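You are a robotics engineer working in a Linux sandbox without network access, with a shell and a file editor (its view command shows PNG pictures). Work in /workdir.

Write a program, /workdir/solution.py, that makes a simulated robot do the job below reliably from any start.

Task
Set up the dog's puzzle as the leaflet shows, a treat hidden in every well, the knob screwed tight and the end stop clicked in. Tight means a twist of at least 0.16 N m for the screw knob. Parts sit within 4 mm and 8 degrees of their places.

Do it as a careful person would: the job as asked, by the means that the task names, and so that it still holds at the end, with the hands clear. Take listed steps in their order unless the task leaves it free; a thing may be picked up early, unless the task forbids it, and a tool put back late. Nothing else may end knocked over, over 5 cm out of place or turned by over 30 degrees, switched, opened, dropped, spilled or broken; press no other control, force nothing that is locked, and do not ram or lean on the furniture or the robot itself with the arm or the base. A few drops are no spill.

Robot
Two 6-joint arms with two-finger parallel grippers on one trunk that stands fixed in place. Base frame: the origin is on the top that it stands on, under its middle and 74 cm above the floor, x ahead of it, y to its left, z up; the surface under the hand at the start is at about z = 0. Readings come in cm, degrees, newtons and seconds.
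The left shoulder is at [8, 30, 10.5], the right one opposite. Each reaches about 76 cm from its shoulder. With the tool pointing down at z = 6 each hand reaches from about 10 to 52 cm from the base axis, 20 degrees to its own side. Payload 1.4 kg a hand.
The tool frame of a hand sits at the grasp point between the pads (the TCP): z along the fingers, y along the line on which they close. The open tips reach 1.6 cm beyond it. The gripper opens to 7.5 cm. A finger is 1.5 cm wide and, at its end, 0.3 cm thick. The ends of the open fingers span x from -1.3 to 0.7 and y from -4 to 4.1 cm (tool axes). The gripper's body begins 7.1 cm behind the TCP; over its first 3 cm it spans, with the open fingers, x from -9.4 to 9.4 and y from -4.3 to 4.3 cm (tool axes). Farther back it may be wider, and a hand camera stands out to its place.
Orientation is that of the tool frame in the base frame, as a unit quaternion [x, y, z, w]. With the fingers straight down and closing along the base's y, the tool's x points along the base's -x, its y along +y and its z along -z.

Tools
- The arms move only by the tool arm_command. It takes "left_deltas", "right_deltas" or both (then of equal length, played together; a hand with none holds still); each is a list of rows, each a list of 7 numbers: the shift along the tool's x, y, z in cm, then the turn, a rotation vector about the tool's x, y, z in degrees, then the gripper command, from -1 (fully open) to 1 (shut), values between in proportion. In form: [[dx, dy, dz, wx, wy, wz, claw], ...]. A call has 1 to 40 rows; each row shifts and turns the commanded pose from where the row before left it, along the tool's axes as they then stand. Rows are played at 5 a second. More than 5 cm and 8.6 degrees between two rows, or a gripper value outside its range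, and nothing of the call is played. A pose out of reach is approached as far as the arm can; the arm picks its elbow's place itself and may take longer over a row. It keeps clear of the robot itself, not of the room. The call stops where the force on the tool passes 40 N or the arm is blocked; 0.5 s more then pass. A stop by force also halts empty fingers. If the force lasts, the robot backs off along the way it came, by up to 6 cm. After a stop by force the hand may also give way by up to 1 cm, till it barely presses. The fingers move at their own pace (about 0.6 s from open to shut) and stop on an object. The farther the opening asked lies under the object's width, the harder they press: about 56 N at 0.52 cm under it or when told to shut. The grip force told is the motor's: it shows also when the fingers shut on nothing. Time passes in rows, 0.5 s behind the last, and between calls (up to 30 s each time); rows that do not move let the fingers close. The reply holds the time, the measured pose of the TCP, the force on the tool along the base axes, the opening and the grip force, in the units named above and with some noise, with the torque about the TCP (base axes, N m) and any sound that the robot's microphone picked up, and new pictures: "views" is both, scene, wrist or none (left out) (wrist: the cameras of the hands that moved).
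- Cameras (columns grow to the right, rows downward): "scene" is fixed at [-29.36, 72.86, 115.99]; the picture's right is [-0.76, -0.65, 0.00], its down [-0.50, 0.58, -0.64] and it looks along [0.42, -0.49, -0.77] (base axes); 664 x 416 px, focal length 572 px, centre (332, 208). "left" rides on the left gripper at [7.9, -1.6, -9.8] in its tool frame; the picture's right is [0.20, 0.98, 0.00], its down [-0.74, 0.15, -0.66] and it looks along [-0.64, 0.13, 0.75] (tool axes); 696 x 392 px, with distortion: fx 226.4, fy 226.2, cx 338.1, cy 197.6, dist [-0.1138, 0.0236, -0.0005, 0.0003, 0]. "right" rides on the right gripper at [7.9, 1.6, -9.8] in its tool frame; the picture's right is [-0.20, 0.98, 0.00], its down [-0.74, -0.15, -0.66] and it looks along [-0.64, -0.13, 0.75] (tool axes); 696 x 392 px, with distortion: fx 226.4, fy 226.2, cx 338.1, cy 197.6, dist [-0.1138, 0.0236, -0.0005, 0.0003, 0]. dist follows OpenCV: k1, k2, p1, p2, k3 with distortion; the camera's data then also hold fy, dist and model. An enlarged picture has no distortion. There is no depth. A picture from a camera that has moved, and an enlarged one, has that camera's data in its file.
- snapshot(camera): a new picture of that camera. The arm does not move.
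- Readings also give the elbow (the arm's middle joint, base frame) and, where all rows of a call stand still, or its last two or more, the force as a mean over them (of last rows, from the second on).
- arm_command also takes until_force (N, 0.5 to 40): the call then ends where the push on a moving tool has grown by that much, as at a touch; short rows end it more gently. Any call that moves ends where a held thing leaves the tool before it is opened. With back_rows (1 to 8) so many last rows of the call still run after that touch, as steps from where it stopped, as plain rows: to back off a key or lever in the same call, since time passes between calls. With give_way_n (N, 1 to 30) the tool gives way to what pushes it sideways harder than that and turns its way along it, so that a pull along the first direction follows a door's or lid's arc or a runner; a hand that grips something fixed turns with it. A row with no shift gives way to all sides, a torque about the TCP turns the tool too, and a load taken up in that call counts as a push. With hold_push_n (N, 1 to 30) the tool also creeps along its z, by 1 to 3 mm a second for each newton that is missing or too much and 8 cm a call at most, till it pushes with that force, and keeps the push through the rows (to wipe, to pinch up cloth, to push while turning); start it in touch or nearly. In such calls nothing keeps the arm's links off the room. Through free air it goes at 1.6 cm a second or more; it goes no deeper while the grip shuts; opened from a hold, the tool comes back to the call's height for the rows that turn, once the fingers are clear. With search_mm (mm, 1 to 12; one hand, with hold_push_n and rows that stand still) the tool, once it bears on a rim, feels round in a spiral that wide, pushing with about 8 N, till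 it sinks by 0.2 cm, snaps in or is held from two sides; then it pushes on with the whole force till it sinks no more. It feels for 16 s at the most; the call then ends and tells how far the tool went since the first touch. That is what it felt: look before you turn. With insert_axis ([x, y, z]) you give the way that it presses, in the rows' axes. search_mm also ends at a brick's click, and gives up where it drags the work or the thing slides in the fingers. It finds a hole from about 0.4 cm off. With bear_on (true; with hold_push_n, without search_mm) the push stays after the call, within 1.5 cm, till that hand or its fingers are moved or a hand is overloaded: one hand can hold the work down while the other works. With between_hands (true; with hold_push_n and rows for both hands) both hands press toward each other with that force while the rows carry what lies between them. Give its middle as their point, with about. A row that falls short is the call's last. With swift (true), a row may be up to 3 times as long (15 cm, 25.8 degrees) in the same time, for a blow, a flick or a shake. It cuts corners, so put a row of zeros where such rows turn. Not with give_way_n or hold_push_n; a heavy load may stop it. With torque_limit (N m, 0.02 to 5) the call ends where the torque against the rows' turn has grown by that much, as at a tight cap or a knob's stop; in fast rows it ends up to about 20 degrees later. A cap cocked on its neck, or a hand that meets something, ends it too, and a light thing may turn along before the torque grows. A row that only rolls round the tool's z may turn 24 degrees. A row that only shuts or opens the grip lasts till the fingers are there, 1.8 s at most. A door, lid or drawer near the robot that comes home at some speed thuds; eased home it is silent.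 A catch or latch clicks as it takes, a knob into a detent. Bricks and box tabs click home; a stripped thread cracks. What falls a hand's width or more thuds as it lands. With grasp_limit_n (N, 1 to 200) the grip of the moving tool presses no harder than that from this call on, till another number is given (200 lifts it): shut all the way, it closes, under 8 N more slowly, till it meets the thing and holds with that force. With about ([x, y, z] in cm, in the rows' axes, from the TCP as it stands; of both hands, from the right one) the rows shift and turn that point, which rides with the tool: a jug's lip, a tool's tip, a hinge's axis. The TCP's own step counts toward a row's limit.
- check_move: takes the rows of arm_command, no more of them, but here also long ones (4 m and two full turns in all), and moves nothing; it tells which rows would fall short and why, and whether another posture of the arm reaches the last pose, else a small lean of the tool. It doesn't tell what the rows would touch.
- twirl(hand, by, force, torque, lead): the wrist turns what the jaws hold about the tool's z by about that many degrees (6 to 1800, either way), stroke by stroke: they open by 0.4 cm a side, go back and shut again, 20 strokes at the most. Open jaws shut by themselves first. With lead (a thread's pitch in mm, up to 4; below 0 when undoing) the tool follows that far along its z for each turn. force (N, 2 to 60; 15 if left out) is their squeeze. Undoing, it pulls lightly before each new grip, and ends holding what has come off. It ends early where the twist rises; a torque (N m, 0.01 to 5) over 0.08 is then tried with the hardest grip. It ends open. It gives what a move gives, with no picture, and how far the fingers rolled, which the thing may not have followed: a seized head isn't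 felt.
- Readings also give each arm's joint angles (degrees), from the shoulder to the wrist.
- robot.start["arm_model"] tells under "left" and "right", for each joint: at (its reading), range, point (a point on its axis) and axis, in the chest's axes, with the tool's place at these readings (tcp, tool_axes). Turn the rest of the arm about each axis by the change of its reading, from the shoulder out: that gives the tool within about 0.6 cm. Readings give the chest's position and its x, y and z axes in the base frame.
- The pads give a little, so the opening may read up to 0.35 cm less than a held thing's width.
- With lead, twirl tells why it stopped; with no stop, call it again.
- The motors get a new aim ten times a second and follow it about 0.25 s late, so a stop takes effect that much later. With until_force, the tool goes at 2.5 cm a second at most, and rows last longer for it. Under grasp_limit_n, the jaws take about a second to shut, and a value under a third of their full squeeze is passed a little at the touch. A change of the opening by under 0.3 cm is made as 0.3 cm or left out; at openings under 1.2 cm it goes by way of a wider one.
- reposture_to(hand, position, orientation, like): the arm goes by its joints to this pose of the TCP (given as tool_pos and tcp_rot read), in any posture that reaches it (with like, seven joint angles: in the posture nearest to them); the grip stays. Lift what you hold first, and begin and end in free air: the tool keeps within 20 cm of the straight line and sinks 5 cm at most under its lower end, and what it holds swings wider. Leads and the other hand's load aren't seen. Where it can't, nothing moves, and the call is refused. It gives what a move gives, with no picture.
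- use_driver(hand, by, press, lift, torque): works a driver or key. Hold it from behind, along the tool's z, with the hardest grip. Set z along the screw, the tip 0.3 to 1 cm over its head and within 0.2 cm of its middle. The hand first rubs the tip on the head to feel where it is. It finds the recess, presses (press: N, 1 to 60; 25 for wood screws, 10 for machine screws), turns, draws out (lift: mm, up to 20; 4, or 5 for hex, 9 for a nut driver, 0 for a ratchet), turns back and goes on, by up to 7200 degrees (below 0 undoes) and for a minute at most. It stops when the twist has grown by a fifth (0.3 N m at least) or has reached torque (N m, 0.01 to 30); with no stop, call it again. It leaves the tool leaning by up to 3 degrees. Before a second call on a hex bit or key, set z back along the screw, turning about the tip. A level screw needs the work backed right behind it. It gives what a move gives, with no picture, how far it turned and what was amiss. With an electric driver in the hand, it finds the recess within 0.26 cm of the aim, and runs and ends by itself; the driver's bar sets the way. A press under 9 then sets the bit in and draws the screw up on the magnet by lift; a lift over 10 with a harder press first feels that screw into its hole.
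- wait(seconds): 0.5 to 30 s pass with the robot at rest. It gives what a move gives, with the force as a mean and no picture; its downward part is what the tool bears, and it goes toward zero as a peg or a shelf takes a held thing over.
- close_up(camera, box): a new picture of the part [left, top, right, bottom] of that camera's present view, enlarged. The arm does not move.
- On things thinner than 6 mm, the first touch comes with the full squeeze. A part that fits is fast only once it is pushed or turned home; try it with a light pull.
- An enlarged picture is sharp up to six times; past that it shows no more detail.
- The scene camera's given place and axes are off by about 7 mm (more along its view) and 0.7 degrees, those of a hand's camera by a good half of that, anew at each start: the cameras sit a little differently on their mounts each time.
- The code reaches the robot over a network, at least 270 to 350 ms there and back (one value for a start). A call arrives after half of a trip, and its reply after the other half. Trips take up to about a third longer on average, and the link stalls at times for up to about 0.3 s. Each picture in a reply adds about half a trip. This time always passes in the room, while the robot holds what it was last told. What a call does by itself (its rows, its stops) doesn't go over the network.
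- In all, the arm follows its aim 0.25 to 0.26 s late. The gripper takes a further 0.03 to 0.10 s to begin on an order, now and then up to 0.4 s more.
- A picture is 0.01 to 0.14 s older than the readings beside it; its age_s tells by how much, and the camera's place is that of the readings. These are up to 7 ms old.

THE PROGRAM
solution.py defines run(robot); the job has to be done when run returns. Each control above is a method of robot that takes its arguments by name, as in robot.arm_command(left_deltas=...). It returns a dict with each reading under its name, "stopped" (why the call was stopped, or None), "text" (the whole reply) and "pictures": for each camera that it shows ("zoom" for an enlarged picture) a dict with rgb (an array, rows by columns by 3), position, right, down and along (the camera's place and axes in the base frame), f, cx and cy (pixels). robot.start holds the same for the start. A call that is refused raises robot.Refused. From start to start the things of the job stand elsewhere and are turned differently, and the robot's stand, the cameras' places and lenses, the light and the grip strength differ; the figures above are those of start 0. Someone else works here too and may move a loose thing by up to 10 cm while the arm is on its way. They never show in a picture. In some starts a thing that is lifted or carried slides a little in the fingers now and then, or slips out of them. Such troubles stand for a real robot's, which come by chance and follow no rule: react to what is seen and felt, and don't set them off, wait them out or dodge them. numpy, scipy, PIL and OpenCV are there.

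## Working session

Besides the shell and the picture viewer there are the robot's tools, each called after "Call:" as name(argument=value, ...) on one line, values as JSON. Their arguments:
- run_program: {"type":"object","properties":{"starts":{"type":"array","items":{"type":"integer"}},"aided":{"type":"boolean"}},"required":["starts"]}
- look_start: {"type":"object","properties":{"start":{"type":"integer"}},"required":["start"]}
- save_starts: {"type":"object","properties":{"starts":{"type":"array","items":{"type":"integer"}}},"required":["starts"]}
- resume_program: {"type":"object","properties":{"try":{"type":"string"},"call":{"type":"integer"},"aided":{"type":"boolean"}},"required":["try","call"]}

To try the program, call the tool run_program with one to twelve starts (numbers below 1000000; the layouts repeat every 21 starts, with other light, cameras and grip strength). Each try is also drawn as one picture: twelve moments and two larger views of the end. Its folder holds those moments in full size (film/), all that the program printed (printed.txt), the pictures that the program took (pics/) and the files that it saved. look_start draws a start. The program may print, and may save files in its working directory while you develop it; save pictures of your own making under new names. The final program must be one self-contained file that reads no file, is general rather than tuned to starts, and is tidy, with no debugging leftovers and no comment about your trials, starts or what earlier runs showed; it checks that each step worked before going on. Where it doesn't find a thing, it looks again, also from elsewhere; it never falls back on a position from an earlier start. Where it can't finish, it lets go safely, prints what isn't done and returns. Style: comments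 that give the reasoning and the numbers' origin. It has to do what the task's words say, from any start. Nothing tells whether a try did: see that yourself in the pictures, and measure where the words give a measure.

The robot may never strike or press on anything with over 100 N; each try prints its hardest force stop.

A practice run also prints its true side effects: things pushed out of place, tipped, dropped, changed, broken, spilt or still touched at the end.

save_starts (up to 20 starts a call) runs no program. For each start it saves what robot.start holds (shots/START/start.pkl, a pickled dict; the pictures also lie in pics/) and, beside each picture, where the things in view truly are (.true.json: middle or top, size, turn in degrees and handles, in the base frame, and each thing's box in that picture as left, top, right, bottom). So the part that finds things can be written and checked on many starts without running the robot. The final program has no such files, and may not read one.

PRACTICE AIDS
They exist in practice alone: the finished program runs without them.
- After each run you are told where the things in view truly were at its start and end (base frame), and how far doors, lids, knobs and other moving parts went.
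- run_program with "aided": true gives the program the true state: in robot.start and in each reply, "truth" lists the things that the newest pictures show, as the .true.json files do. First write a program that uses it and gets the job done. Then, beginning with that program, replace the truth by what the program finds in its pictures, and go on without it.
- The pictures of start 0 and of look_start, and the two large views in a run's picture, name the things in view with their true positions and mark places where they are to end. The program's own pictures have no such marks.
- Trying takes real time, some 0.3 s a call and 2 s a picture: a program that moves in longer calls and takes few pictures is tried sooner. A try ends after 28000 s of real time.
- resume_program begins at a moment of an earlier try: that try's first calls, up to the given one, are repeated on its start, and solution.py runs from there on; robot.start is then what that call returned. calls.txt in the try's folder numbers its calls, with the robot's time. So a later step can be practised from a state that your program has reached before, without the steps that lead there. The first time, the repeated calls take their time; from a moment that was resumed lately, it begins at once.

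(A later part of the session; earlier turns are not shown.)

```bash
cd /workdir && cat src/e_world.py; ls runs | tail -30; ls runs/038*/ runs/038*/pics | head -100
```

```text
# ---------------------------------------------------------------------------
# What is where: the board, the loose parts, and what the hands must keep clear of.
# ---------------------------------------------------------------------------

@dataclass(eq=False)
class Thing:
    """A part that was seen: where, how well its shape matched, and from how far."""

    part: Part
    pose: np.ndarray
    quality: float = 1.0
    distance: float = 0.0

    @property
    def middle(self):
        return apply(self.pose, [0, 0, self.part.height / 2])

    @property
    def fallen(self):
        return lean_of(self.pose) > 15

    @property
    def footing(self):
        """The level frame under it, at the height of what it lies on."""
        return pose(rz(yaw_of(self.pose)), [*self.pose[:2, 3], apply(self.pose, self.part.corners)[:, 2].min()])

    def lines_up(self, view, other):
        """Could the two be one and the same blob of a picture?"""
        aside = np.cross(other.middle - self.middle, unit(view.pose[:3, 3] - self.middle))
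        return other.part.colour == self.part.colour and norm(aside) < 1.5 + 0.3 * self.part.radius

    def other_ways(self, view):
        """The same part at the same spot of a picture, lying on the table in each way that it can."""
        for tilt in (0, *self.part.tumbles):
            for yaw in range(0, 360 if tilt else self.part.period or 1, 60):
                other = Thing(self.part, self.part.resting(rz(yaw) @ rx(tilt)))
                other.pose[:3, 3] += view.at_height(view.project(self.middle), other.middle[2]) - other.middle
                yield other

    def pieces(self, T=np.eye(4)):
        return [apply(T @ self.pose, piece) for piece in self.part.pieces]


def board_features():
    edges = circle_edges(0.78, TOP, STOP_HOLE, 'dark', 20) + circle_edges(0.54, TOP, PEG_HOLE, 'dark', 16)
    for well in DISC_WELLS + SLIDE_WELLS:
        edges += circle_edges(WELL_RADIUS, TOP, well, 'dark')
    for colour, well in RING_WELLS.items():
        edges += circle_edges(2.94, TOP + 0.02, well, colour)
    for s in (-1, 1):
        edges += line_edges((-19, 10 * s, TOP), (19, 10 * s, TOP), (0, s, 0), 'wood')
        edges += line_edges((19 * s, -10, TOP), (19 * s, 10, TOP), (s, 0, 0), 'wood')
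    return edges


class Grid:
    """Square cells over the table; the first index goes with x."""

    LOW, HIGH = np.array([-20.0, -90.0]), np.array([80.0, 90.0])

    def __init__(self, cell):
        self.cell = cell
        self.shape = tuple(np.round((self.HIGH - self.LOW) / cell).astype(int))
        x, y = np.meshgrid(*(low + cell * np.arange(n) for low, n in zip(self.LOW, self.shape)), indexing='ij')
        self.points = np.stack([x, y, 0 * x], -1)

    def index(self, P):
        k = np.clip(np.round((P[..., :2] - self.LOW) / self.cell).astype(int), 0, np.array(self.shape) - 1)
        return k[..., 0], k[..., 1]

    def paint(self, image, corners, value):
        corners = np.round(8 * (corners[:, 1::-1] - self.LOW[::-1]) / self.cell).astype(np.int32)
        cv2.fillConvexPoly(image, cv2.convexHull(corners), float(value), shift=3)

    def stacked(self, pieces):
        """The height of the highest piece over each cell."""
        image = np.zeros(self.shape, np.float32)
        for piece in sorted(pieces, key=lambda piece: piece[:, 2].max()):
            self.paint(image, piece, piece[:, 2].max())
        return image

    def disc(self, radius):
        k = np.arange(-round(radius / self.cell), round(radius / self.cell) + 1)
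        return (np.hypot(*np.meshgrid(k, k)) <= k[-1] + 0.3).astype(np.uint8)

    def opened(self, mask, radius):
        return cv2.morphologyEx(mask.astype(np.uint8), cv2.MORPH_OPEN, self.disc(radius))


COARSE, FINE = Grid(0.5), Grid(0.25)


class Heights:
    """How high things stand over the table, with their outlines widened by each margin.
    Doubtful things are kept clear of where there is a choice, so the narrowest map leaves them out."""

    def __init__(self, sure, likely):
        self.widened = [cv2.dilate(sure, FINE.disc(0.25))]
        self.widened += [cv2.dilate(likely, FINE.disc(margin)) for margin in (0.6, 1.2, 2.0)]

    def room(self, points, level):
        return (points[:, 2] - self.widened[level][FINE.index(points)]).min()


class World:
    FEATURES = board_features()

    def __init__(self):
        self.calibration = Calibration()
        self.loose = []    # things in the base frame
        self.placed = []   # things in the board's frame
        self.mistaken = []  # things that a close look didn't bear out
        # For each cell of the table: was it ever seen bare, and what covers it in the best view?
        self.bare = np.zeros(COARSE.shape, bool)
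        self.cover = {name: np.zeros(COARSE.shape, bool) for name in ('wood', 'white', 'red')}
        self.seen_from = np.full(COARSE.shape, np.inf)

    @property
    def board(self):
        return self.calibration.board

    def board_edges(self, view, T, held=None):
        """The board's edges that show: on its far sides, and behind nothing."""
        edges = self.FEATURES
        near_side = ((inv(T)[:3, 3] - edges.point) * edges.out).sum(1) > -0.5
        edges = edges[~((edges.colour == 'wood') & near_side)]
        pieces = [apply(T, piece) for piece in FITTINGS] + view.blocked
        pieces += [piece for thing in self.placed if thing.part is not TREAT for piece in thing.pieces(T)]
        pieces += held.pieces(inv(view.mount)) if held else []
        return edges[~covered(apply(T, edges.point), pieces, 0.01)]

    def search_board(self, view, doubt):
        """Look for a wooden rectangle amid table, then tell its ends apart by the wells. `doubt` is
        how far off (cm) the view's own pose may put it."""
        points = COARSE.points[::2, ::2] + [0, 0, TOP]
        uv = view.project(points)
        evidence = (view.read(view.maps['wood'], uv) - view.read(view.maps['table'], uv)) * view.sees(points)
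        x, y = np.meshgrid(np.arange(-25.0, 26), np.arange(-25.0, 26), indexing='ij')
        best = (-np.inf,)
        for yaw in range(0, 180, 4):
            outside = (np.abs(np.stack([x, y], -1) @ rz(yaw)[:2, :2]) - [19, 10]).max(-1)
            kernel = np.where(outside < 0, 1.0, -1.5 * ((outside > 1) & (outside < 4)))
            score = cv2.filter2D(evidence, -1, kernel, borderType=cv2.BORDER_CONSTANT)
            score[(np.abs(points[..., :2] - [30, 0]) > [22, 45]).any(-1)] = -np.inf
            best = max(best, (score.max(), yaw, *points.reshape(-1, 3)[score.argmax(), :2]))
        prior = spread(doubt, doubt, 0.3 * doubt, doubt, doubt, 4)
        fits = []
        for yaw in (best[1], best[1] - 180):
            T = inv(view.pose) @ pose(rz(yaw), [*best[2:], 0])
            edges_of = partial(self.board_edges, view, held=view.arm and view.arm.held)
            fits.append(fit_pose(view, edges_of, T, prior, coarse_pose(view, edges_of, T, prior)))
        worse, fit = sorted(fits, key=lambda f: f.count)
        if fit.count < 70 or fit.share < 0.4 or fit.count < 1.3 * worse.count:
            return False
        middle = view.at_height(view.pixels(apply(fit.T, [0, 0, TOP])), TOP)
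        self.calibration.reset_board(*middle[:2], yaw_of(view.pose @ fit.T), doubt)
        return True

    def see_board(self, view):
        """Fit the board in a hand's picture and learn from it. True if it was seen, False if it
        isn't where it should be, None if too little of it would show."""
        arm, calibration = view.arm, self.calibration
        predict = partial(calibration.board_seen, arm, view.q, view.sense)
        edges_of = partial(self.board_edges, view, held=arm.held)
        T, H = predict()
        prior = 2 * H @ calibration.P @ H.T + spread(0.1, 0.1, 0.02, 0.05, 0.05, 0.2)
        fit = fit_pose(view, edges_of, T, prior, reaches=(5, 3, 2))
        if fit.expected < 70:
            return None
        if fit.share < 0.75:
            prior += spread(0.5, 0.5, 0, 0, 0, 1)
            fit = fit_pose(view, edges_of, T, prior, coarse_pose(view, edges_of, T, prior))
        if fit.share < 0.6 or fit.count < 45:
            return False
        if calibration.surprise(predict, fit) > 40:
            calibration.P[:3, :3] += spread(3, 3, 5)   # it has been moved
        calibration.update(predict, fit)
        arm.locate(view)
        return True

    def sunk(self, view, points):
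        """Which points the camera would have to look through the board's wood to see."""
        points, eye = (apply(inv(self.board), p) for p in (points, view.pose[:3, 3]))
        ray = points[:, None] + unit(eye - points)[:, None] * np.arange(0.2, 4, 0.1)[:, None]
        solid = (ray[..., 2] < TOP) & (norm(ray[..., None, :2] - WELLS).min(-1) > WELL_RADIUS - 0.08)
        for piece in FITTINGS:
            solid |= ((ray > piece.min(0) - 0.05) & (ray < piece.max(0) + 0.05)).all(-1)
        return solid.any(1)

    def shortfall(self, T, gap):
        """How much higher than the pose T the hand must stay, for the fingers to keep 0.25 cm to the
        side of the wells' rims and of the channel's walls."""
        points = apply(inv(self.board) @ T, finger_edges(round(gap, 1)))
        floor = np.where(norm(points[:, None, :2] - WELLS).min(1) < WELL_RADIUS - 0.25, WELL_FLOOR, TOP)
        for piece in FITTINGS:
            over = ((points > piece.min(0) - 0.25) & (points < piece.max(0) + 0.25))[:, :2].all(1)
            floor = np.maximum(floor, over * piece[:, 2].max())
        return max((floor - points[:, 2]).max(), 0)

    def on_board(self, point):
        return (np.abs(apply(inv(self.board), point)[:2]) < [19, 10]).all()

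    def note_table(self, view):
        distance = norm(COARSE.points - view.pose[:3, 3])
        uv = view.project(COARSE.points)
        seen = view.sees(COARSE.points) & (distance < 3.2 * view.pose[2, 3])
        # Specks of the table's colour also turn up in the leaflet's print.
        table = (seen & (view.read(view.maps['table'], uv) > 0.6)).astype(np.uint8)
        _, labels, sizes, _ = cv2.connectedComponentsWithStats(table, connectivity=4)
        self.bare |= (table > 0) & (sizes[labels, 4] * COARSE.cell ** 2 > 30)
        better = seen & (distance / view.pose[2, 3] < self.seen_from)
        self.seen_from[better] = distance[better] / view.pose[2, 3]
        for name, mask in self.cover.items():
            mask[better] = view.read(view.maps[name], uv)[better] > 0.5

    def on_table(self, point):
        """Is a point within the table's outline? What lies on the next bench is someone else's."""
        outline = cv2.convexHull(COARSE.points[self.bare][:, :2].astype(np.float32))
        return cv2.pointPolygonTest(outline, tuple(map(float, point[:2])), True) > 1

    def tall(self):
        """The leaflet, the kibble box and whatever else stands at the back: wide stretches where
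        the table has never been seen and that reach to its far edge."""
        mask = (~self.bare & (COARSE.points[..., 0] > 38)).astype(np.uint8)
        COARSE.paint(mask, apply(self.board, SLAB * 1.1), 0)
        for thing in self.loose:
            if thing.quality > 0.75 and thing.part in (TREAT, DISC):
                COARSE.paint(mask, ring(thing.part.radius + 3, 0, thing.middle), 0)
        labels = cv2.connectedComponents(COARSE.opened(mask, 3.5))[1]
        core = np.isin(labels, labels[-1]) & (labels > 0)
        # Opening has rounded off the corners. They are given back, but not a part that lies in front.
        whole = cv2.dilate(core.astype(np.uint8), COARSE.disc(1.5)) & mask
        return cv2.morphologyEx(whole, cv2.MORPH_OPEN, np.ones((1, 15), np.uint8)) > 0

    def sightings(self, view, parts):
        """Every blob of the picture that has the colour and the shape of one of these parts."""
        found, names = [], {part.colour: part.colour for part in parts}
        if 'white' in names:
            # With its shaded sides a white part is whole; without them it stands out from white paper.
            names['pale'] = 'white'
        for name, colour in names.items():
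            mask = ((view.maps[name] > 0.45) & view.free).astype(np.uint8)
            # Where two other colours meet, their mix makes thin lines of this one.
            mask = cv2.morphologyEx(mask, cv2.MORPH_OPEN, np.ones((3, 3), np.uint8))
            count, labels, boxes, centres = cv2.connectedComponentsWithStats(mask)
            for k in range(1, count):
                corners = np.array([boxes[k, :2], boxes[k, :2] + boxes[k, 2:4]])
                if boxes[k, 4] < 20:
                    continue
                window = window_round(view, corners, 6 + 0.5 * boxes[k, 2:4].max())
                blob, band = grown(view, labels[window] == k, window)
                found += [self.match(view, part, blob, band, window, centres[k])
                          for part in parts if part.colour == colour]
        found = sorted((thing for thing in found if thing and thing.quality > 0.55), key=lambda thing: -thing.quality)
        return [thing for k, thing in enumerate(found) if not any(thing.lines_up(view, other) for other in found[:k])]

    def floors(self, part, point):
        """What a part may lie on near a point: each floor's colour and the foot's height."""
        floors = [('table', 0.0)] + ([part.perch] if part.perch else [])
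        return floors + [('wood', TOP)] * bool(self.on_board(point))

    def perches(self, part):
        """The middles of the things off the board that have the colour of a part's perch."""
        if not part.perch:
            return []
        ahead = COARSE.points[..., 0] > 0
        mask = (self.cover[part.perch[0]] & ~self.bare & ~self.tall() & ahead).astype(np.uint8)
        COARSE.paint(mask, apply(self.board, SLAB * 1.15), 0)
        _, _, boxes, centres = cv2.connectedComponentsWithStats(COARSE.opened(mask, 0.5))
        return [COARSE.LOW + COARSE.cell * centres[k, ::-1] for k in 1 + np.argsort(-boxes[1:, 4])[:3]]

    def match(self, view, part, blob, band, window, centre):
        """The pose in which a part covers a blob best, or None if the size is all wrong."""
        distance = norm(view.at_height(centre, 1) - view.pose[:3, 3])
        best = None
        for tilt in (0, *part.tumbles):
            # With so many more poses to choose from, a fallen part has to match better.
            rest, liking = part.resting(rx(tilt)), 0.92 if tilt else 1
            if tilt and (distance > 45 or (best and best.quality > 0.82)):
                break
            for colour, floor in self.floors(part, view.at_height(centre, TOP + 0.3)):
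                P = shift(z=floor) @ rest
                P = shift(*view.at_height(centre, floor + 1)[:2] - apply(P, [0, 0, part.height / 2])[:2]) @ P
                drawn = sketch(view, part, inv(view.pose) @ P, window).sum()
                if not (0.3 * drawn < blob.sum() < 2 * drawn and -15 < P[0, 3] < 72 and abs(P[1, 3]) < 85):
                    continue
                # The floor's colour should surround it; a perch is narrow, so less of that will do.
                share = view.maps[colour][window][band].sum() / (band.sum() + 1)
                support = 0.7 + 0.3 * min(share / (0.4 if floor else 0.7), 1)
                middle = shift(*apply(P, [0, 0, part.height / 2]))
                period = 360 if tilt else part.period
                for yaw in np.linspace(0, period, int(period / 12) or 1, endpoint=False):
                    Q, quality = match_blob(view, part, blob, window, middle @ pose(rz(yaw)) @ inv(middle) @ P)
                    if not best or quality * liking * support > best.quality:
                        best = Thing(part, Q, quality * liking * support, distance / view.zoom)
        return best

    def notice(self, view, parts):
        """Bring the list of loose things up to date with a picture."""
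        self.note_table(view)
        found = self.sightings(view, parts)
        for old in [thing for thing in self.loose if thing.part in parts]:
            sight = view.pose[:3, 3] - old.middle
            again = [new for new in found if old.lines_up(view, new)]
            for new in again[:1]:
                if new.quality + 0.003 * (old.distance - new.distance) > old.quality - 0.1:
                    self.loose.remove(old)
                else:
                    found.remove(new)
            # From steeply above nothing hides it: if its colour isn't there, it has gone.
            if not again and unit(sight)[2] > 0.65 and norm(sight) < 60:
                colour = filled(view, old.part, old.pose)
                if colour is not None and colour < 0.15:
                    self.loose.remove(old)
        tall = self.tall()
        home = [thing.middle for thing in self.placed]
        for new in found:
            local = apply(inv(self.board), new.middle)
            # An empty well is about as dark as the knob, and so are the robot's own plates.
            through = apply(inv(self.board), view.at_height(view.project(new.middle), TOP))
            in_well = new.part in (TREAT, KNOB) and norm(through[:2] - WELLS).min() < WELL_RADIUS
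            on_robot = any((np.abs(new.middle[:2] - middle) < half).all() for middle, half in FOOTPRINT)
            known = any(norm(local - middle) < 1.5 for middle in home)
            doubted = new.quality < 0.8 and any(old.part is new.part and norm(old.middle - new.middle) < 2
                                                for old in self.mistaken)
            away = tall[COARSE.index(new.middle)] or not self.on_table(view.at_height(view.project(new.middle), 0))
            if not (in_well or on_robot or known or doubted or away):
                self.loose.append(new)

    def pinpoint(self, view, thing):
        """The share of a sighted thing's edges that a close-up bears out, and its exact pose."""
        part, rest = thing.part, inv(thing.footing) @ thing.pose
        A, tilt = adjoint(inv(rest)), 4 if thing.fallen else 0.2
        prior = A @ spread(0.3, 0.3, 0.5, tilt, 0.2, 10 if part.period or thing.fallen else 0.1) @ A.T
        # A rough sighting may have a slide's sides or the knob's flats the wrong way round.
        turns = (0, 90) if part in SLIDES.values() else (0, 12, 24) if part is KNOB else (0,)
        fits = [measure(view, part, thing.pose @ pose(rz(turn)), prior) for turn in turns]

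        def over_floor(fit):
            foot = (view.pose @ fit.T @ inv(rest))[:3, 3]
            return min((foot[2] - z for _, z in self.floors(part, foot)), key=abs)

        # Such a fit makes up for the wrong size by a wrong distance, which takes it off its floor.
        fit = max(fits, key=lambda fit: fit.count * fit.share * np.exp(-(over_floor(fit) / 0.8) ** 2))
        if fit.count < 20:
            return 0.0, thing.pose
        # The floor that it lies on fixes its height better than its size in the picture does.
        P, above = view.pose @ fit.T, over_floor(fit)
        level = pose(rz(yaw_of(P @ inv(rest))), (P @ inv(rest))[:3, 3])
        prior = A @ spread(1, 1, 0.08 if abs(above) < 0.35 or level[2, 3] < 0 else 0.5, tilt, 0.01, 10) @ A.T
        return fit.share, blend(view, fit, shift(z=-above) @ level @ rest, prior)[0]

    def likeliest(self, part):
        """The things that may be this part, best first. Pictures on the leaflet match badly
        unless seen from afar, so near sightings count for more."""
        tall = self.tall()
        things = [t for t in self.loose if t.part is part and not tall[COARSE.index(t.middle)]]
        return sorted(things, key=lambda thing: 0.002 * thing.distance - thing.quality)

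    def heights(self, without=None):
        """The height map of all but the arms, the thing `without` and what seems to lie in its place."""
        tall, hidden = self.tall(), ~self.bare
        # The leaflet leans back by over 20 degrees; the red box stands straight.
        heights = np.minimum(np.cumsum(tall, 0) * COARSE.cell * 2.6 + 1, 40) * tall
        heights[tall & (cv2.dilate(COARSE.opened(self.cover['red'] & hidden, 1), COARSE.disc(3)) > 0)] = 40
        for name, width, height in (('white', 1.5, TRAY_RIM), ('wood', 1.0, RACK_TOP)):
            mask = hidden & self.cover[name]
            if name == 'white':
                mask = cv2.morphologyEx(mask.astype(np.uint8), cv2.MORPH_CLOSE, COARSE.disc(1.5)) & hidden
            heights = np.maximum(heights, height * COARSE.opened(mask, width))
        heights = cv2.resize(heights.astype(np.float32), FINE.shape[::-1], interpolation=cv2.INTER_NEAREST)
        loose = [thing for thing in self.loose if thing.quality > 0.62]
        best = {thing.part: thing for thing in sorted(loose, key=lambda thing: thing.quality) if thing.quality > 0.8}
        if without:
            loose = [thing for thing in loose if norm(thing.middle - without.middle) > without.part.radius]
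            under = np.zeros_like(heights)
            FINE.paint(under, ring(without.part.radius + 1, 0, without.middle), 1)
            heights[under > 0] = np.minimum(heights[under > 0], max(without.footing[2, 3], 0))
        pieces = [apply(self.board, piece) for piece in [SLAB, *FITTINGS]] + MAST
        pieces += [piece for thing in self.placed for piece in thing.pieces(self.board)]
        # The tray's corner looks much like the end stop, and any shadow like the knob. There is one
        # of each, so only the best match is sure, and only if it is a close one.
        sure = [piece for thing in loose if thing.part is TREAT or thing in best.values() for piece in thing.pieces()]
        likely = [piece for thing in loose for piece in thing.pieces()]
        return Heights(*(np.maximum(heights, FINE.stacked(pieces + more)) for more in (sure, likely)))
030_start25
030_start28
030_start29
030_start30
030_start38
030_start40
031_start20
031_start36
031_start39
031_start47
031_start53
031_start56
032_start20
033_start21
034_start20
034_start41
034_start43
034_start48
034_start54
034_start62
035_start43
036_start43
037_start44
037_start52
037_start55
037_start58
037_start59
037_start61
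037_start64
038_start43
runs/038_start43/:
calls.txt
dbg
dbg.txt
film
film.png
log.pkl
pics
printed.txt
solution.py

runs/038_start43/pics:
054_right.json
054_right.png
058_left.json
058_left.png
059_zoom.json
059_zoom.png
061_left.json
061_left.png
062_zoom.json
062_zoom.png
071_left.json
071_left.png
072_zoom.json
072_zoom.png
082_left.json
082_left.png
083_zoom.json
083_zoom.png
086_left.json
086_left.png
087_zoom.json
087_zoom.png
089_left.json
089_left.png
090_zoom.json
090_zoom.png
097_left.json
097_left.png
098_zoom.json
098_zoom.png
109_left.json
109_left.png
110_zoom.json
110_zoom.png
113_left.json
113_left.png
114_zoom.json
114_zoom.png
122_left.json
122_left.png
123_zoom.json
123_zoom.png
133_left.json
133_left.png
134_zoom.json
134_zoom.png
137_left.json
137_left.png
138_zoom.json
138_zoom.png
145_left.json
145_left.png
146_zoom.json
146_zoom.png
157_left.json
157_left.png
158_zoom.json
158_zoom.png
160_left.json
160_left.png
161_zoom.json
161_zoom.png
163_left.json
163_left.png
167_right.json
167_right.png
168_zoom.json
168_zoom.png
176_right.json
176_right.png
177_zoom.json
177_zoom.png
188_right.json
188_right.png
189_zoom.json
189_zoom.png
191_right.json
191_right.png
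192_zoom.json
192_zoom.png
199_right.json
199_right.png
200_zoom.json
200_zoom.png
208_right.json
208_right.png
209_zoom.json
209_zoom.png
```

```bash
cd /workdir && ls runs/037_start64 && grep -n "" runs/037_start64/calls.txt | sed -n 95,150p | cut -c1-220; cat exp/resume.py; cat exp/trace.py | head -80
```

```text
calls.txt
film
film.png
pics
printed.txt
solution.py
95:95 308.6 s arm_command
96:96 309.9 s arm_command
97:97 311.2 s arm_command
98:98 312.9 s arm_command
99:99 313.2 s snapshot
100:100 315.9 s close_up
101:101 323.9 s arm_command
102:102 324.3 s snapshot
103:103 326.2 s close_up
104:104 328.1 s arm_command
105:105 329.6 s arm_command
106:106 332.5 s arm_command
107:107 334.3 s arm_command
108:108 340.8 s arm_command
109:109 341.3 s snapshot
110:110 341.9 s close_up
111:111 343.7 s arm_command
112:112 345.1 s arm_command
113:113 346.3 s arm_command
114:114 348.4 s arm_command
115:115 349.7 s arm_command
116:116 351.1 s arm_command
117:117 352.4 s arm_command
118:118 354.1 s arm_command
119:119 354.4 s snapshot
120:120 357.9 s close_up
121:121 366.4 s arm_command
122:122 373.1 s arm_command
123:123 373.5 s snapshot
124:124 375.1 s close_up
125:125 377.1 s arm_command
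126:126 378.3 s arm_command
127:127 379.6 s arm_command
128:128 380.9 s arm_command
129:129 382.4 s arm_command
130:130 384.9 s arm_command
131:131 387.1 s arm_command
132:132 393.3 s arm_command
133:133 393.6 s snapshot
134:134 394.2 s close_up
135:135 396.2 s arm_command
136:136 397.5 s arm_command
137:137 398.8 s arm_command
138:138 400.1 s arm_command
139:139 402.2 s arm_command
140:140 403.5 s arm_command
141:141 404.8 s arm_command
142:142 407.1 s arm_command
143:143 408.9 s arm_command
144:144 409.2 s snapshot
145:145 412.6 s close_up
146:146 422.4 s arm_command
147:147 431.0 s arm_command
148:148 431.3 s snapshot
149:149 433.7 s close_up
150:150 435.6 s arm_command

# ---- development only: go on from a pickled job ----
import io as _io
class _U(pickle.Unpickler):
    def find_class(s, m, n): return globals()[n] if m == 'sol_dev' else super().find_class(m, n)
    def persistent_load(s, k): return {'part': PARTS, 'goal': GOALS, 'robot': [_ST['R']]}[k[0]][k[1]]
def _run(R):
    import base64, zlib
    job = _ST['job'] = _U(_io.BytesIO(zlib.decompress(base64.b64decode(_JOB)))).load()
    job.robot = R
    for arm in job.arms:
        arm.robot = R; arm.__dict__.setdefault('trail', [])
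        if arm.name + '_tool_pos' in R.start: arm.take(R.start)
    try:
        for goal in [g for g in GOALS if g not in job.done] + [goal for goal in GOALS if goal.part in STOPPERS.values()]: job.finish(goal)
    except Setback as s: print('stopped', s)
    job.withdraw(); print([g.name for g in GOALS if g not in job.done])

# ---- development only: tracing by monkeypatch ----
import time as _time, traceback as _tb, os as _os
np.set_printoptions(suppress=True, linewidth=200, precision=2)
_LOG = open('dbg.txt', 'w'); _ST = {'n': 0, 'R': None, 'job': None, 'img': 0}
def _now():
    L = _ST['R'].log if _ST['R'] else []
    t = next((r['time'] for n, k, r in L[::-1] if r and 'time' in r), 0)
    return '[%d %.0f]' % (sum(n != 'note' for n, k, r in L) - 1, t)
def log(*a): print(_now(), *a, file=_LOG, flush=True)
def _wrap(owner, name, after=None, before=None):
    f = getattr(owner, name) if owner else globals()[name]
    def g(*a, **k):
        if before: before(*a, **k)
        r = f(*a, **k)
        if after: after(r, *a, **k)
        return r
    if owner: setattr(owner, name, g)
    else: globals()[name] = g
def _truth(part, P):
    for n, k, r in _ST['R'].log[::-1]:
        if r and r.get('truth'):
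            c = [t for t in r['truth'] if part.name in t['name'] and 'centre' in t]
            if not c: return None
            m = apply(P, [0, 0, part.height / 2]); t = min(c, key=lambda t: norm(m - t['centre']))
            return (m - t['centre']).round(2), round(float(wrap(yaw_of(P) - t['yaw'], part.period)), 1) if part.period else 0, t['tilt']
def _pic(view, edges, T, tag, more=None):
    im = np.ascontiguousarray(view.rgb.astype(np.uint8))
    for e, t, c in [(edges, T, (255, 0, 255))] + (more or []):
        for u in view.pixels(apply(t, e.point)): cv2.circle(im, (int(u[0] + .5), int(u[1] + .5)), 1, c, -1)
    cv2.putText(im, _now() + tag, (4, 14), 0, .5, (255, 0, 0), 1)
    _os.makedirs('dbg', exist_ok=True); _ST['img'] += 1
    cv2.imwrite('dbg/%03d.jpg' % _ST['img'], im[..., ::-1], [cv2.IMWRITE_JPEG_QUALITY, 85]); return _ST['img']
def _after_measure(fit, view, part, P, prior, gap=None):
    n = _pic(view, part_edges(view, part, fit.T, gap), fit.T, ' %s %.2f' % (part.name, fit.share))
    if view.arm: _ST['R'].note('measure', part=PARTS.index(part), P=P, prior=prior, gap=gap, pose=view.pose, mount=view.mount, vgap=view.gap, white=view.white, T=fit.T, n=n, sunk=bool(view.sunk), board=_ST['job'].world.board)
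    log('    measure #%d' % n, part.name, '%d/%d' % (fit.count, fit.expected), 'step', to_step(inv(P) @ view.pose @ fit.T), 'z %.2f' % (view.pose @ fit.T)[2, 3], 'vs truth', _truth(part, view.pose @ fit.T))
_wrap(None, 'measure', _after_measure)
_wrap(None, 'blend', lambda r, view, fit, P, prior: _ST.update(miss=np.abs(to_step(inv(P) @ r[0]))) or log('    blend', to_step(inv(P) @ r[0]), 'surprise %.1f' % r[1]))
def _before_update(cal, predict, fit):
    log('    update %d/%d surprise %.1f' % (fit.count, fit.expected, cal.surprise(predict, fit)), to_step(inv(predict()[0]) @ fit.T))
_wrap(Calibration, 'update', before=_before_update)
_wrap(World, 'see_board', lambda r, w, v: None if r else log('    see_board', r))
_wrap(World, 'search_board', lambda r, w, v, d: log('  search_board', r, w.calibration.x[:3]))
def _things(job):
    w = job.world; log('board', w.calibration.x[:3])
    for t in sorted(w.loose, key=lambda t: t.part.name): log('   loose', t.part.name, t.pose[:3, 3].round(1), '%.0f q%.2f d%.0f' % (yaw_of(t.pose), t.quality, t.distance), 'lean %.0f' % lean_of(t.pose), 'TALL' * int(w.tall()[COARSE.index(t.middle)]))
    h = w.heights().widened[0]; _os.makedirs('dbg', exist_ok=True); _ST['img'] += 1
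    im = cv2.applyColorMap(np.clip(np.sqrt(h) * 70, 0, 255).astype(np.uint8), cv2.COLORMAP_JET)
    im[cv2.resize((~w.bare).astype(np.uint8), h.shape[::-1], interpolation=0) * (h == 0) > 0] = 90
    cv2.imwrite('dbg/%03d.jpg' % _ST['img'], im[::-1, ::-1]); log('map #%d' % _ST['img'])
_wrap(Job, 'begin', lambda r, job: _things(job))
_wrap(Planner, 'plan', lambda p, pl, thing, placing, *a: log('  plan', thing.part.name, thing.pose[:3, 3].round(1), 'tilt %.0f' % lean_of(thing.pose), p.arm and (p.arm.name, 'cost %.1f lean %.0f' % (p.cost, -np.degrees(np.arcsin((thing.pose @ p.grasp)[2, 0])))), None if p.halfway is None else (p.halfway[:2, 3], round(lean_of(p.halfway)))))
_wrap(Job, 'finish', before=lambda job, goal: log('GOAL', goal.name))
_wrap(Job, 'align', lambda r, job, arm, T, within: log('    align', (arm.tool() - T)[:3, 3]))
def _force(arm): return np.array(arm.reply.get(arm.name + '_mean force', arm.reply[arm.name + '_contact_force'])).round(0)
_wrap(Job, 'sink', lambda r, job, arm, P, foot: log('    sink to %.2f got %.2f' % (foot, r), 'off', (job.held_pose(arm) - P)[:2, 3], 'F', _force(arm), 'gap', arm.gap))
_wrap(Job, 'shows_seated', lambda r, job, goal: log('    SEAT', goal.name, r, _ST.get('miss')))
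_wrap(Job, 'pass_rim', lambda r, job, arm, P, rim, misses, press: log('    RIM', arm.held.part.name, rim, 'missed', len(misses), *misses[-5:], 'IN' if r is not None else 'out', (job.held_pose(arm) - P)[:2, 3] @ job.world.board[:2, :2]))
_wrap(Planner, 'pusher', lambda r, pl, part, a, b: log('  pusher', r[0] and (r[0].name, round(yaw_of(r[1] @ pose(ry(180)))), round(180 - lean_of(r[1])))))
def _followed(r, arm, postures, **k):
    if r or k.get('until_force') or k.get('rest') == 3: log('    FOLLOW', k, 'tool', apply(inv(_ST['job'].world.board), arm.tool()[:3, 3]), _force(arm), (r or '')[:150])
_wrap(Arm, 'follow', _followed)
_wrap(Arm, 'press', lambda r, arm, q, force: log('    press', force, 'F', _force(arm), 'moved', (arm.tool() - arm.tool(q))[:3, 3], r))
_wrap(Job, 'release', before=lambda job, arm: log('    release at', apply(inv(job.world.board), job.held_pose(arm)[:3, 3]), _force(arm)))
_wrap(Arm, 'grip', lambda r, arm, *a, **k: log('    grip', a, 'gap', arm.gap, 'force', arm.reply[arm.name + '_grasp_force']))
def _said(r, arm, reply):
    keys = set(reply) | {'pictures'}
    extra = [l for l in reply.get('text', '').split('\n') if l.strip() and l.split(':')[0].strip() not in keys and not l.startswith('stops so')]
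    odd = {k: v for k, v in reply.items() if ('out of reach' in k or not k.startswith(('left', 'right', 'chest'))) and k not in ('time', 'text', 'pictures', 'truth', 'arm_model', 'stops so far') and v}
    if extra or odd: log('    SAID', odd, ' | '.join(extra)[:500])
_wrap(Arm, 'take', _said)
_t0 = Job.tighten
def _tighten(arm, postures):
    r = _t0(arm, postures); log('    tighten', r, 'twist', arm.twist, 'lag %.1f' % (arm.aim[5] - arm.q[5]), 'gap', arm.gap); return r
Job.tighten = staticmethod(_tighten)
_wrap(Planner, 'viewpoint', lambda r, pl, spot: log('  viewpoint', spot, r[0] and r[0].name))
_wrap(Job, 'recover', before=lambda job: log('  recover', job.planner.active.name, job.planner.active.gap, job.planner.active.held and job.planner.active.held.part.name))
_wrap(Setback, '__init__', before=lambda s, *a: log('SETBACK', *a))
_wrap(Job, '__init__', lambda r, job, robot: _ST.update(job=job))
```

```bash
cd /workdir && cat src/d_arm.py | sed -n 150,384p; sed -n 300,318p src/g_job.py
```

```text
    def update(self, predict, fit):
        """Take in a fit of what `predict` gives; iterated, as the first errors are degrees."""
        x0 = self.x.copy()
        for _ in range(3):
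            T, H = predict()
            gain = self.P @ H.T @ np.linalg.solve(np.eye(6) + fit.information @ H @ self.P @ H.T,
                                                  fit.information)
            self.x = x0 + gain @ (to_step(inv(T) @ fit.T) + H @ (self.x - x0))
        self.P = self.P - gain @ H @ self.P
        self.P = (self.P + self.P.T) / 2


def upright(position, yaw, lean=0.0, toward=None):
    """A tool pose with the fingers down and the camera looking toward the bearing `yaw`;
    `lean` tips the fingers toward the bearing `toward`."""
    toward = yaw if toward is None else toward
    return pose(rz(toward) @ ry(-lean) @ rz(yaw - toward) @ ry(180), position)


class Arm:
    """One arm. `q` is its posture as read and `aim` the posture that it is commanded to."""

    OPEN = 7.5
    # Friction leaves each joint short of its command by about this much (degrees).
    FRICTION = np.array([0.12, 0.48, 0.42, 0.32, 0.26, 0.24])
    # Beyond that, each gives a degree to this much torque (N m); both are from the arm's readings.
    STIFFNESS = np.array([1.4, 1.4, 1.4, 0.17, 0.17, 0.13])

    def __init__(self, robot, name, calibration):
        self.robot, self.name, self.calibration = robot, name, calibration
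        self.link = Linkage(robot.start, name)
        self.q = self.link.joints(self.read_pose(robot.start))
        self.aim, self.doubt = self.q.copy(), 0.5
        self.sense = np.zeros(6)
        self.claw, self.gap = -1.0, self.OPEN
        self.held, self.heard = None, ''
        self.trail = []   # the postures by which it has travelled to where it is
        self.reply = robot.start
        self.lens = View(robot.start['pictures'][name])
        self.mounts = []
        self.take(robot.start)

    def read_pose(self, reply):
        return pose(Rotation.from_quat(reply[self.name + '_tcp_rot']).as_matrix(), reply[self.name + '_tool_pos'])

    def take(self, reply):
        """Note a reply's readings."""
        read = self.read_pose(reply)
        q = self.link.joints(read)
        if q is None:
            q = self.link.from_readings(reply[self.name + '_joint angles'])
        moved = q - self.q
        # The gears' play is taken up within about 0.3 degrees.
        self.sense = np.clip(self.sense + np.sign(moved) * np.maximum(np.abs(moved) - 0.05, 0) / 0.15, -1, 1)
        self.calibration.fade(self, np.abs(moved).max())
        self.q, self.reply, self.gap = q, reply, reply[self.name + '_finger_gap']
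        self.heard += str(reply.get('heard') or '')
        if self.name in (reply.get('pictures') or {}) and len(self.mounts) < 12:
            self.mounts.append(inv(read) @ View(reply['pictures'][self.name], self.lens.white).told)
            self.mount = self.mounts[0] @ from_step(np.mean([to_step(inv(self.mounts[0]) @ M)
                                                             for M in self.mounts], 0))
        return moved

    def tool(self, q=None):
        """Where the tool truly is, now or at the readings q."""
        return self.calibration.chain(self, self.q if q is None else q, self.sense)[2]

    def solve(self, T, margin=2.0):
        """The readings at which the tool truly has the pose T; None beyond the joints' limits."""
        want = q = self.link.joints(T)
        for _ in range(2):
            if q is None or (q < self.link.low - 6).any() or (q > self.link.high + 6).any():
                return None
            got = self.link.joints(self.tool(q))
            q = None if got is None else q + want - got
        if q is None or (q < self.link.low + margin).any() or (q > self.link.high - margin).any():
            return None
        return q

    def command(self, rows, **options):
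        reply = self.robot.arm_command(**{self.name + '_deltas': rows}, **options)
        return reply, self.take(reply)

    def still(self, count=1):
        return [[0.0] * 6 + [self.claw]] * count

    def lose_aim(self):
        """After a stop the robot takes the measured pose for its command."""
        self.aim, self.doubt = self.q.copy(), 1.0

    def follow(self, postures, rest=1, free=True, **options):
        """One row for each posture. Each joint is led by its friction, so that it arrives.
        Returns why the arm stopped, or None."""
        aims, last = [self.aim], self.q
        for q in postures:
            step, aim = q - last, aims[-1]
            led = q + self.FRICTION * np.sign(step)
            # A joint that need not move keeps its command, short of what would drag it off.
            kept = np.clip(aim + step, q - 1.3 * self.FRICTION, q + 1.3 * self.FRICTION)
            led = np.where(np.abs(step) > 0.04, led, kept)
            led = np.clip(led, self.link.low + 0.3, self.link.high - 0.3)
            delta = to_step(inv(self.link.tool(aim)) @ self.link.tool(led))
            parts = int(max(norm(delta[:3]) / 4.7, norm(delta[3:]) / 8.2)) + 1
            aims += [aim + (led - aim) * (k + 1) / parts for k in range(parts)]
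            last = q
        poses = [self.link.tool(aim) for aim in aims]
        rows = [[*map(float, to_step(inv(a) @ b)), self.claw] for a, b in zip(poses, poses[1:])] + self.still(rest)
        views, before = options.pop('views', None), self.q
        for first in range(0, len(rows), 40):
            extra = {'views': views} if views and first + 40 >= len(rows) else {}
            reply, _ = self.command(rows[first:first + 40], **options, **extra)
            short = next((text for key, text in reply.items() if 'out of reach' in key), None)
            if reply['stopped'] or (short and free):
                self.lose_aim()
            elif short:
                # The call has ended at the row that fell short, and what it pressed stays pressed.
                row = first + int(re.findall(r'\d+', short + ' 1')[0])
                self.aim, self.doubt = aims[min(row, len(aims)) - 1], 1.0
            if reply['stopped'] or short:
                return reply['stopped'] or short
        self.aim = aim = aims[-1]
        if len(postures) > 1:
            ending = postures[-1] - postures[max(len(postures) - 3, 0)]
            self.sense = np.where(np.abs(ending) > 0.5, np.sign(ending), self.sense)
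        if free:
            # Where a joint was driven, it rests one friction short of the true command.
            driven = np.abs(aim - last) > 0.9 * self.FRICTION
            driven &= np.abs(last - before) > 0.04
            self.aim = aim + driven * self.doubt * (self.q - last)
            self.doubt = max(0.6 * self.doubt, 0.6)
        return None

    def bearing_down(self, q, force):
        """The command that makes the pads press straight down from the posture q. The wrist is so soft
        that a deeper aim would tilt the tool, so each joint is led by just its share of the torque."""
        places, axes, T = self.link.chain(q)
        torques = (axes * np.cross((apply(T, PADS) - places) / 100, [0, 0, -force])).sum(1)
        return q + torques / self.STIFFNESS

    def press(self, q, force):
        return self.follow(between(self.aim, self.bearing_down(q, force), 0.7), rest=3, free=False)

    @property
    def twist(self):
        """The torque (N m) against a clockwise turn of the upright tool; 0.08 of it can be friction."""
        return self.reply[self.name + '_torque'][2]

    def line(self, T, step=2.0):
        """Postures along the straight way to the true pose T; None if it leaves the arm's reach."""
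        start = self.tool()
        delta = to_step(inv(start) @ T)
        n = int(max(norm(delta[:3]) / step, norm(delta[3:]) / 5)) + 1
        postures = [self.solve(start @ from_step(delta * (k + 1) / n), 0.8) for k in range(n)]
        return None if any(q is None for q in postures) else postures

    def grip(self, gap, force=None):
        self.claw = self.claw_for(gap)
        for _ in range(3):
            if not self.command(self.still(2), **({'grasp_limit_n': force} if force else {}))[0]['stopped']:
                break
            self.lose_aim()   # a stop halts the fingers too

    def claw_for(self, gap):
        return float(np.clip(1 - 2 * gap / self.OPEN, -1, 1))

    def view(self, picture=None):
        """A picture of the hand's camera; a new one if none is given."""
        picture = picture or self.robot.snapshot(camera=self.name)['pictures'][self.name]
        view = View(picture, self.lens.white)
        view.arm, view.sense, view.gap = self, self.sense, self.gap
        view.q = self.link.joints(view.told @ inv(self.mount))
        return self.locate(view)

    def locate(self, view):
        """Give a view the camera's true pose, as well as it is known by now."""
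        view.mount = self.calibration.mount(self)
        view.pose = self.calibration.camera(self, view.q, view.sense)[0]
        view.blocked = [apply(inv(view.mount), piece) for piece in fingers(view.gap) + hand_body(view.gap)]
        return view

    def close_up(self, points, pad=12):
        """An enlarged picture of these points; past six times it would show no more."""
        uv = self.lens.pixels(apply(inv(self.tool() @ self.calibration.mount(self)), points))
        size = self.lens.size
        half = size / 2 * np.clip(((np.ptp(uv, axis=0) + 2 * pad) / size).max(), 1 / 6, 0.9)
        middle = np.clip((uv.min(0) + uv.max(0)) / 2, half, size - 1 - half)
        box = [int(round(v)) for v in (*middle - half, *middle + half)]
        return self.view(self.robot.close_up(camera=self.name, box=box)['pictures']['zoom'])

    def find_fingers(self, view):
        """Learn how the camera sits on its mount from the outline of the fingers."""
        def edges_of(T):
            edges = outline(fingers(view.gap), T, 'dark', 0.1)
            return edges[edges.point[:, 2] > -4]

        T, H = self.calibration.fingers_seen(self)
        prior = H @ self.calibration.P @ H.T + spread(*[0.03] * 6)
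        fit = fit_pose(view, edges_of, T, prior, coarse_pose(view, edges_of, T, prior))
        if fit.share > 0.6:
            # The wedge is only modelled to about 0.03 cm and 0.4 degrees.
            doubt = spread(0.03, 0.02, 0.03, 0.4, 0.4, 0.4)
            fit.information = np.linalg.solve(np.eye(6) + fit.information @ doubt, fit.information)
            self.calibration.update(lambda: self.calibration.fingers_seen(self), fit)
        return fit.share > 0.6

    def outline(self, gap):
        return hand_skin(round(gap, 1), round(self.mount[1, 3], 1))

    def skin(self, q, gap):
        """Points on the fingers, on the rest of the hand, and on the wrist and forearm."""
        places, axes, T = self.calibration.chain(self, q, self.sense)
        tips, body = self.outline(gap)
        # The wrist's yaw motor sticks out 10.5 cm ahead; it and the forearm are 7 cm thick.
        spine = np.array(between(places[4] + 9 * axes[4], places[4], 2) + between(places[3], places[2], 3))
        links = (spine[:, None] + 3.5 * np.array([axes[3], -axes[3], [0, 0, -1]])).reshape(-1, 3)
        nose = places[4] + 10.5 * axes[4] + 3.5 * np.array([axes[3], -axes[3], T[:3, 2]])
        return apply(T, tips), apply(T, body), np.vstack([links, nose])


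@cache
def hand_skin(gap, camera_y):
    def lines(corners, step):
        return [p for a, b in itertools.combinations(corners, 2) for p in [a] + between(a, b, step)]

    def thinned(points, step):
        points = np.array(points)
        return points[np.unique(np.round(points / step), axis=0, return_index=True)[1]]

    tips = [p for piece in fingers(gap) for p in lines(piece, 0.4)]
    # The camera is a 2.4 cm cube on a stalk that comes from the wrist.
    camera = np.array([8.6, camera_y, -10.7])
    body = [p for piece in hand_body(gap) for p in lines(piece, 1.0)]
    body += lines(camera + block(*[(-1.5, 1.5)] * 3), 1.0) + between(camera, np.array([-1.0, 0, -15]), 1.0)
    return np.vstack([thinned(tips, 0.5), *fingers(gap)]), thinned(body, 1.4)
        # Between the pads it can only slide along them and swing about the closing line.
        A = adjoint(inv(arm.held.pose) @ shift(*PADS))
        twist = spread(0, 0, 0, 0, 0, 2 if part.period else 0.1)
        firm = A @ spread(0.1, 0.04, 0.08, 0.3, 0.5, 0.3) @ A.T + twist
        slipped = A @ spread(0.4, 0.05, 0.4, 0.5, 7, 0.5) @ A.T + twist
        fit = measure(view, part, now, slipped, arm.gap)
        if fit.share < 0.5 or fit.count < 15:
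            raise Setback("it doesn't show in the fingers")
        likely, surprise = blend(view, fit, now, firm)
        arm.held.pose = inv(tool) @ (likely if surprise < 16 else blend(view, fit, now, slipped)[0])
        return view

    def release(self, arm):
        """Let go and draw the fingers clear; the thing as it was left, though it may yet settle."""
        # The push is taken off first, or the hand would drop as the fingers open.
        arm.follow([arm.q], free=False)
        thing = Thing(arm.held.part, self.held_pose(arm), 0.75)
        arm.grip(arm.gap + thing.part.let_go)
        arm.held = None
```

```bash
cd /workdir && python3 - <<'P'
import cv2,numpy as np
ims=[cv2.imread('runs/037_start64/pics/%03d_zoom.png'%k) for k in (124,134,145,110)]
cv2.imwrite('tmp/a.png',np.vstack([np.hstack(ims[:2]),np.hstack(ims[2:])]))
P
cat runs/037_start64/printed.txt; grep -n "GOAL\|RIM\|sink\|release\|SEAT\|measure\|SETBACK" runs/038_start43/dbg.txt | cut -c1-200 | head -120
```

```text
The puzzle is set up.
1:[0 167] GOAL treat in well 1
4:[4 182]     measure #1 treat 135/146 step [ 0.08 -0.05 -0.25 -0.01  0.02  2.38] z 0.15 vs truth None
8:[7 188]     measure #2 treat 147/160 step [-0.03  0.    0.26 -0.06  0.08  0.44] z 0.29 vs truth None
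15:[15 208]     measure #3 treat 68/89 step [ 0.2   0.05 -0.36 -0.02 -2.22  0.09] z 5.25 vs truth None
18:[19 216]     sink to 2.40 got 2.88 off [0.08 0.  ] F [1. 0. 5.] gap 1.87
19:[19 216]     RIM treat 3.3 missed 0 IN [0.49 0.08]
20:[20 217]     sink to 2.49 got 2.85 off [0.04 0.02] F [-2.  1.  5.] gap 1.87
21:[20 217]     release at [-9.32  4.77  2.85] [-2.  1.  5.]
25:[25 222]     measure #4 treat 114/120 step [ 0.12 -0.02 -0.15 -0.33  0.45 -1.32] z 1.10 vs truth None
27:[25 222]     SEAT treat in well 1 True [0.08 0.03 0.06 0.21 0.33 1.32]
28:[25 222] GOAL treat in well 2
31:[28 232]     measure #5 treat 133/148 step [ 0.05  0.   -0.21  0.01  0.08 -0.14] z 0.19 vs truth None
35:[31 238]     measure #6 treat 148/166 step [-0.05  0.    0.21 -0.01  0.01  0.23] z 0.25 vs truth None
42:[38 254]     measure #7 treat 77/93 step [-0.14 -0.05  0.14 -0.03  1.49 -0.5 ] z 5.44 vs truth None
45:[43 263]     sink to 2.40 got 2.39 off [-0.07 -0.11] F [0. 0. 2.] gap 1.85
46:[43 263]     RIM treat 3.3 missed 0 IN [-0.39 -0.07]
47:[44 264]     sink to 2.25 got 2.11 off [-0.11 -0.16] F [1. 2. 2.] gap 1.85
48:[44 264]     release at [-14.15  -2.49   2.11] [1. 2. 2.]
52:[49 268]     measure #8 treat 103/125 step [-0.27 -0.06 -0.12  0.74 -0.97 -0.1 ] z 1.13 vs truth None
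54:[49 268]     SEAT treat in well 2 True [0.23 0.05 0.04 0.48 0.65 0.1 ]
55:[49 268] GOAL treat in well 3
58:[52 278]     measure #9 treat 161/167 step [-0.02 -0.02 -0.32 -0.05 -0.04 -2.28] z 0.08 vs truth None
65:[60 298]     measure #10 treat 65/86 step [ 0.26  0.05 -0.08 -0.09 -3.42  0.47] z 5.46 vs truth None
68:[65 306]     sink to 2.40 got 2.36 off [0.01 0.02] F [-1. -1.  3.] gap 1.85
69:[65 306]     RIM treat 3.3 missed 0 IN [0.63 0.01]
70:[66 307]     sink to 2.13 got 2.07 off [-0.05 -0.  ] F [-1. -1.  2.] gap 1.85
71:[66 307]     release at [-5.08 -2.39  2.07] [-1. -1.  2.]
75:[71 311]     measure #11 treat 103/113 step [ 0.39 -0.03 -0.12  0.31  1.39 -0.41] z 1.13 vs truth None
77:[71 311]     SEAT treat in well 3 True [0.35 0.04 0.03 0.21 0.93 0.41]
78:[71 311] GOAL treat in well 4
81:[74 324]     measure #12 treat 156/165 step [ 0.05 -0.   -0.21 -0.09  0.   -4.48] z 0.19 vs truth None
88:[81 341]     measure #13 treat 65/94 step [ 0.03  0.04  0.17  0.05 -3.1  -0.16] z 5.68 vs truth None
91:[86 349]     sink to 2.40 got 2.55 off [-0.02 -0.11] F [-0.  0.  3.] gap 1.87
92:[86 349]     RIM treat 3.3 missed 0 IN [-0.54 -0.02]
93:[87 351]     sink to 2.79 got 2.72 off [-0.13  0.12] F [-3.  3. -0.] gap 1.87
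94:[87 351]     release at [ 3.29 -4.85  2.72] [-3.  3. -0.]
98:[92 355]     measure #14 treat 39/110 step [-0.04  0.1  -0.03  0.67 -0.58  5.73] z 1.22 vs truth None
99:[92 355]     SEAT treat in well 4 False [0.07 0.05 0.08 0.05 0.58 0.2 ]
103:[95 362]     measure #15 treat 45/121 step [-0.03 -0.04  0.03  0.28 -0.67 -0.04] z 1.28 vs truth None
104:[95 362]     SEAT treat in well 4 False [0.07 0.05 0.08 0.05 0.58 0.2 ]
109:[101 386]     measure #16 treat 153/161 step [-0.03  0.03 -0.14 -0.07  0.    0.7 ] z 0.26 vs truth None
116:[109 402]     measure #17 treat 76/82 step [ 0.07  0.    0.06 -0.03  3.09  0.25] z 5.59 vs truth None
119:[114 411]     sink to 2.40 got 2.73 off [0.   0.13] F [2. 2. 1.] gap 1.85
120:[114 411]     RIM treat 3.3 missed 0 IN [0.29 0.  ]
121:[115 412]     sink to 2.83 got 2.74 off [-0.01  0.02] F [-1. -3. -0.] gap 1.85
122:[115 412]     release at [ 4.33 -4.71  2.74] [-1. -3. -0.]
126:[120 417]     measure #18 treat 104/124 step [-0.42 -0.04  0.71 -0.76  2.98  1.78] z 1.96 vs truth None
128:[120 417]     SEAT treat in well 4 True [0.62 0.   0.42 0.5  2.07 1.8 ]
129:[120 417] GOAL treat in well 5
132:[123 426]     measure #19 treat 156/162 step [-0.04 -0.01 -0.14  0.04  0.02  3.12] z 0.26 vs truth None
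139:[130 441]     measure #20 treat 77/90 step [ 0.03 -0.02  0.07  0.06 -0.05 -0.37] z 5.94 vs truth None
142:[133 447]     sink to 2.40 got 2.53 off [-0.01 -0.13] F [1. 1. 4.] gap 1.85
143:[133 447]     RIM treat 3.3 missed 0 IN [-0.29 -0.  ]
144:[134 449]     sink to 2.20 got 2.48 off [ 0.01 -0.08] F [1. 3. 5.] gap 1.85
145:[134 449]     release at [ 9.17 -4.69  2.48] [1. 3. 5.]
149:[139 454]     measure #21 treat 73/134 step [-0.42  0.17  0.37  1.65 -0.41 -3.2 ] z 1.62 vs truth None
151:[139 454]     SEAT treat in well 5 True [0.52 0.17 0.24 1.05 0.27 3.19]
152:[139 454] GOAL treat in well 6
155:[142 462]     measure #22 treat 144/157 step [-0.09 -0.01 -0.12  0.03 -0.    0.92] z 0.28 vs truth None
162:[150 479]     measure #23 treat 70/83 step [-0.01  0.01  0.06 -0.07  0.18 -0.47] z 6.46 vs truth None
165:[155 488]     sink to 2.40 got 3.04 off [0.06 0.1 ] F [2. 2. 3.] gap 1.82
167:[160 495]     sink to 2.40 got 2.20 off [-0.14 -0.04] F [2. 2. 1.] gap 1.82
168:[160 495]     RIM treat 3.3 missed 1 [0.5  0.06] IN [ 0.04 -0.14]
169:[161 496]     sink to 1.89 got 1.44 off [-0.21 -0.17] F [4. 6. 2.] gap 1.82
170:[161 496]     release at [3.2  4.93 1.44] [4. 6. 2.]
174:[166 501]     measure #24 treat 64/75 step [ 0.21 -0.08 -0.07 -0.23  0.07 -0.13] z 1.18 vs truth None
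176:[166 501]     SEAT treat in well 6 True [0.22 0.08 0.06 0.15 0.05 0.13]
177:[166 501] GOAL treat in well 7
180:[170 521]     measure #25 treat 140/147 step [-0.12  0.01 -0.14 -0.02  0.06  1.33] z 0.26 vs truth None
187:[178 540]     measure #26 treat 70/95 step [ 0.29  0.04 -0.25  0.13 -3.07  0.35] z 5.33 vs truth None
190:[181 546]     sink to 2.40 got 2.91 off [ 0.08 -0.08] F [-2.  1.  5.] gap 1.85
191:[181 546]     RIM treat 3.3 missed 0 IN [-0.47  0.08]
192:[182 547]     sink to 2.78 got 2.92 off [ 0.03 -0.05] F [ 0. -1.  4.] gap 1.85
193:[182 547]     release at [8.84 5.27 2.92] [ 0. -1.  4.]
197:[187 551]     measure #27 treat 40/70 step [-0.39  0.19 -0.28  1.72  0.82 -0.79] z 0.97 vs truth None
199:[187 551]     SEAT treat in well 7 True [0.45 0.18 0.15 1.12 0.49 0.75]
200:[187 551] GOAL treat in well 8
272:[261 804] SETBACK it isn't to be seen
339:[330 1026] SETBACK it isn't to be seen
408:[403 1263] SETBACK it isn't to be seen
479:[478 1512] SETBACK it isn't to be seen
546:[547 1729] SETBACK it isn't to be seen
547:[547 1729] SETBACK treat in well 8: it isn't to be seen[ WARN:0@0.009] global loadsave.cpp:275 findDecoder imread_('runs/037_start64/pics/124_zoom.png'): can't open/read file: check file path/integrity
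[ WARN:0@0.009] global loadsave.cpp:275 findDecoder imread_('runs/037_start64/pics/134_zoom.png'): can't open/read file: check file path/integrity
[ WARN:0@0.009] global loadsave.cpp:275 findDecoder imread_('runs/037_start64/pics/145_zoom.png'): can't open/read file: check file path/integrity
Traceback (most recent call last):
  File "<stdin>", line 3, in <module>
ValueError: all the input arrays must have same number of dimensions, but the array at index 0 has 1 dimension(s) and the array at index 1 has 3 dimension(s)
```

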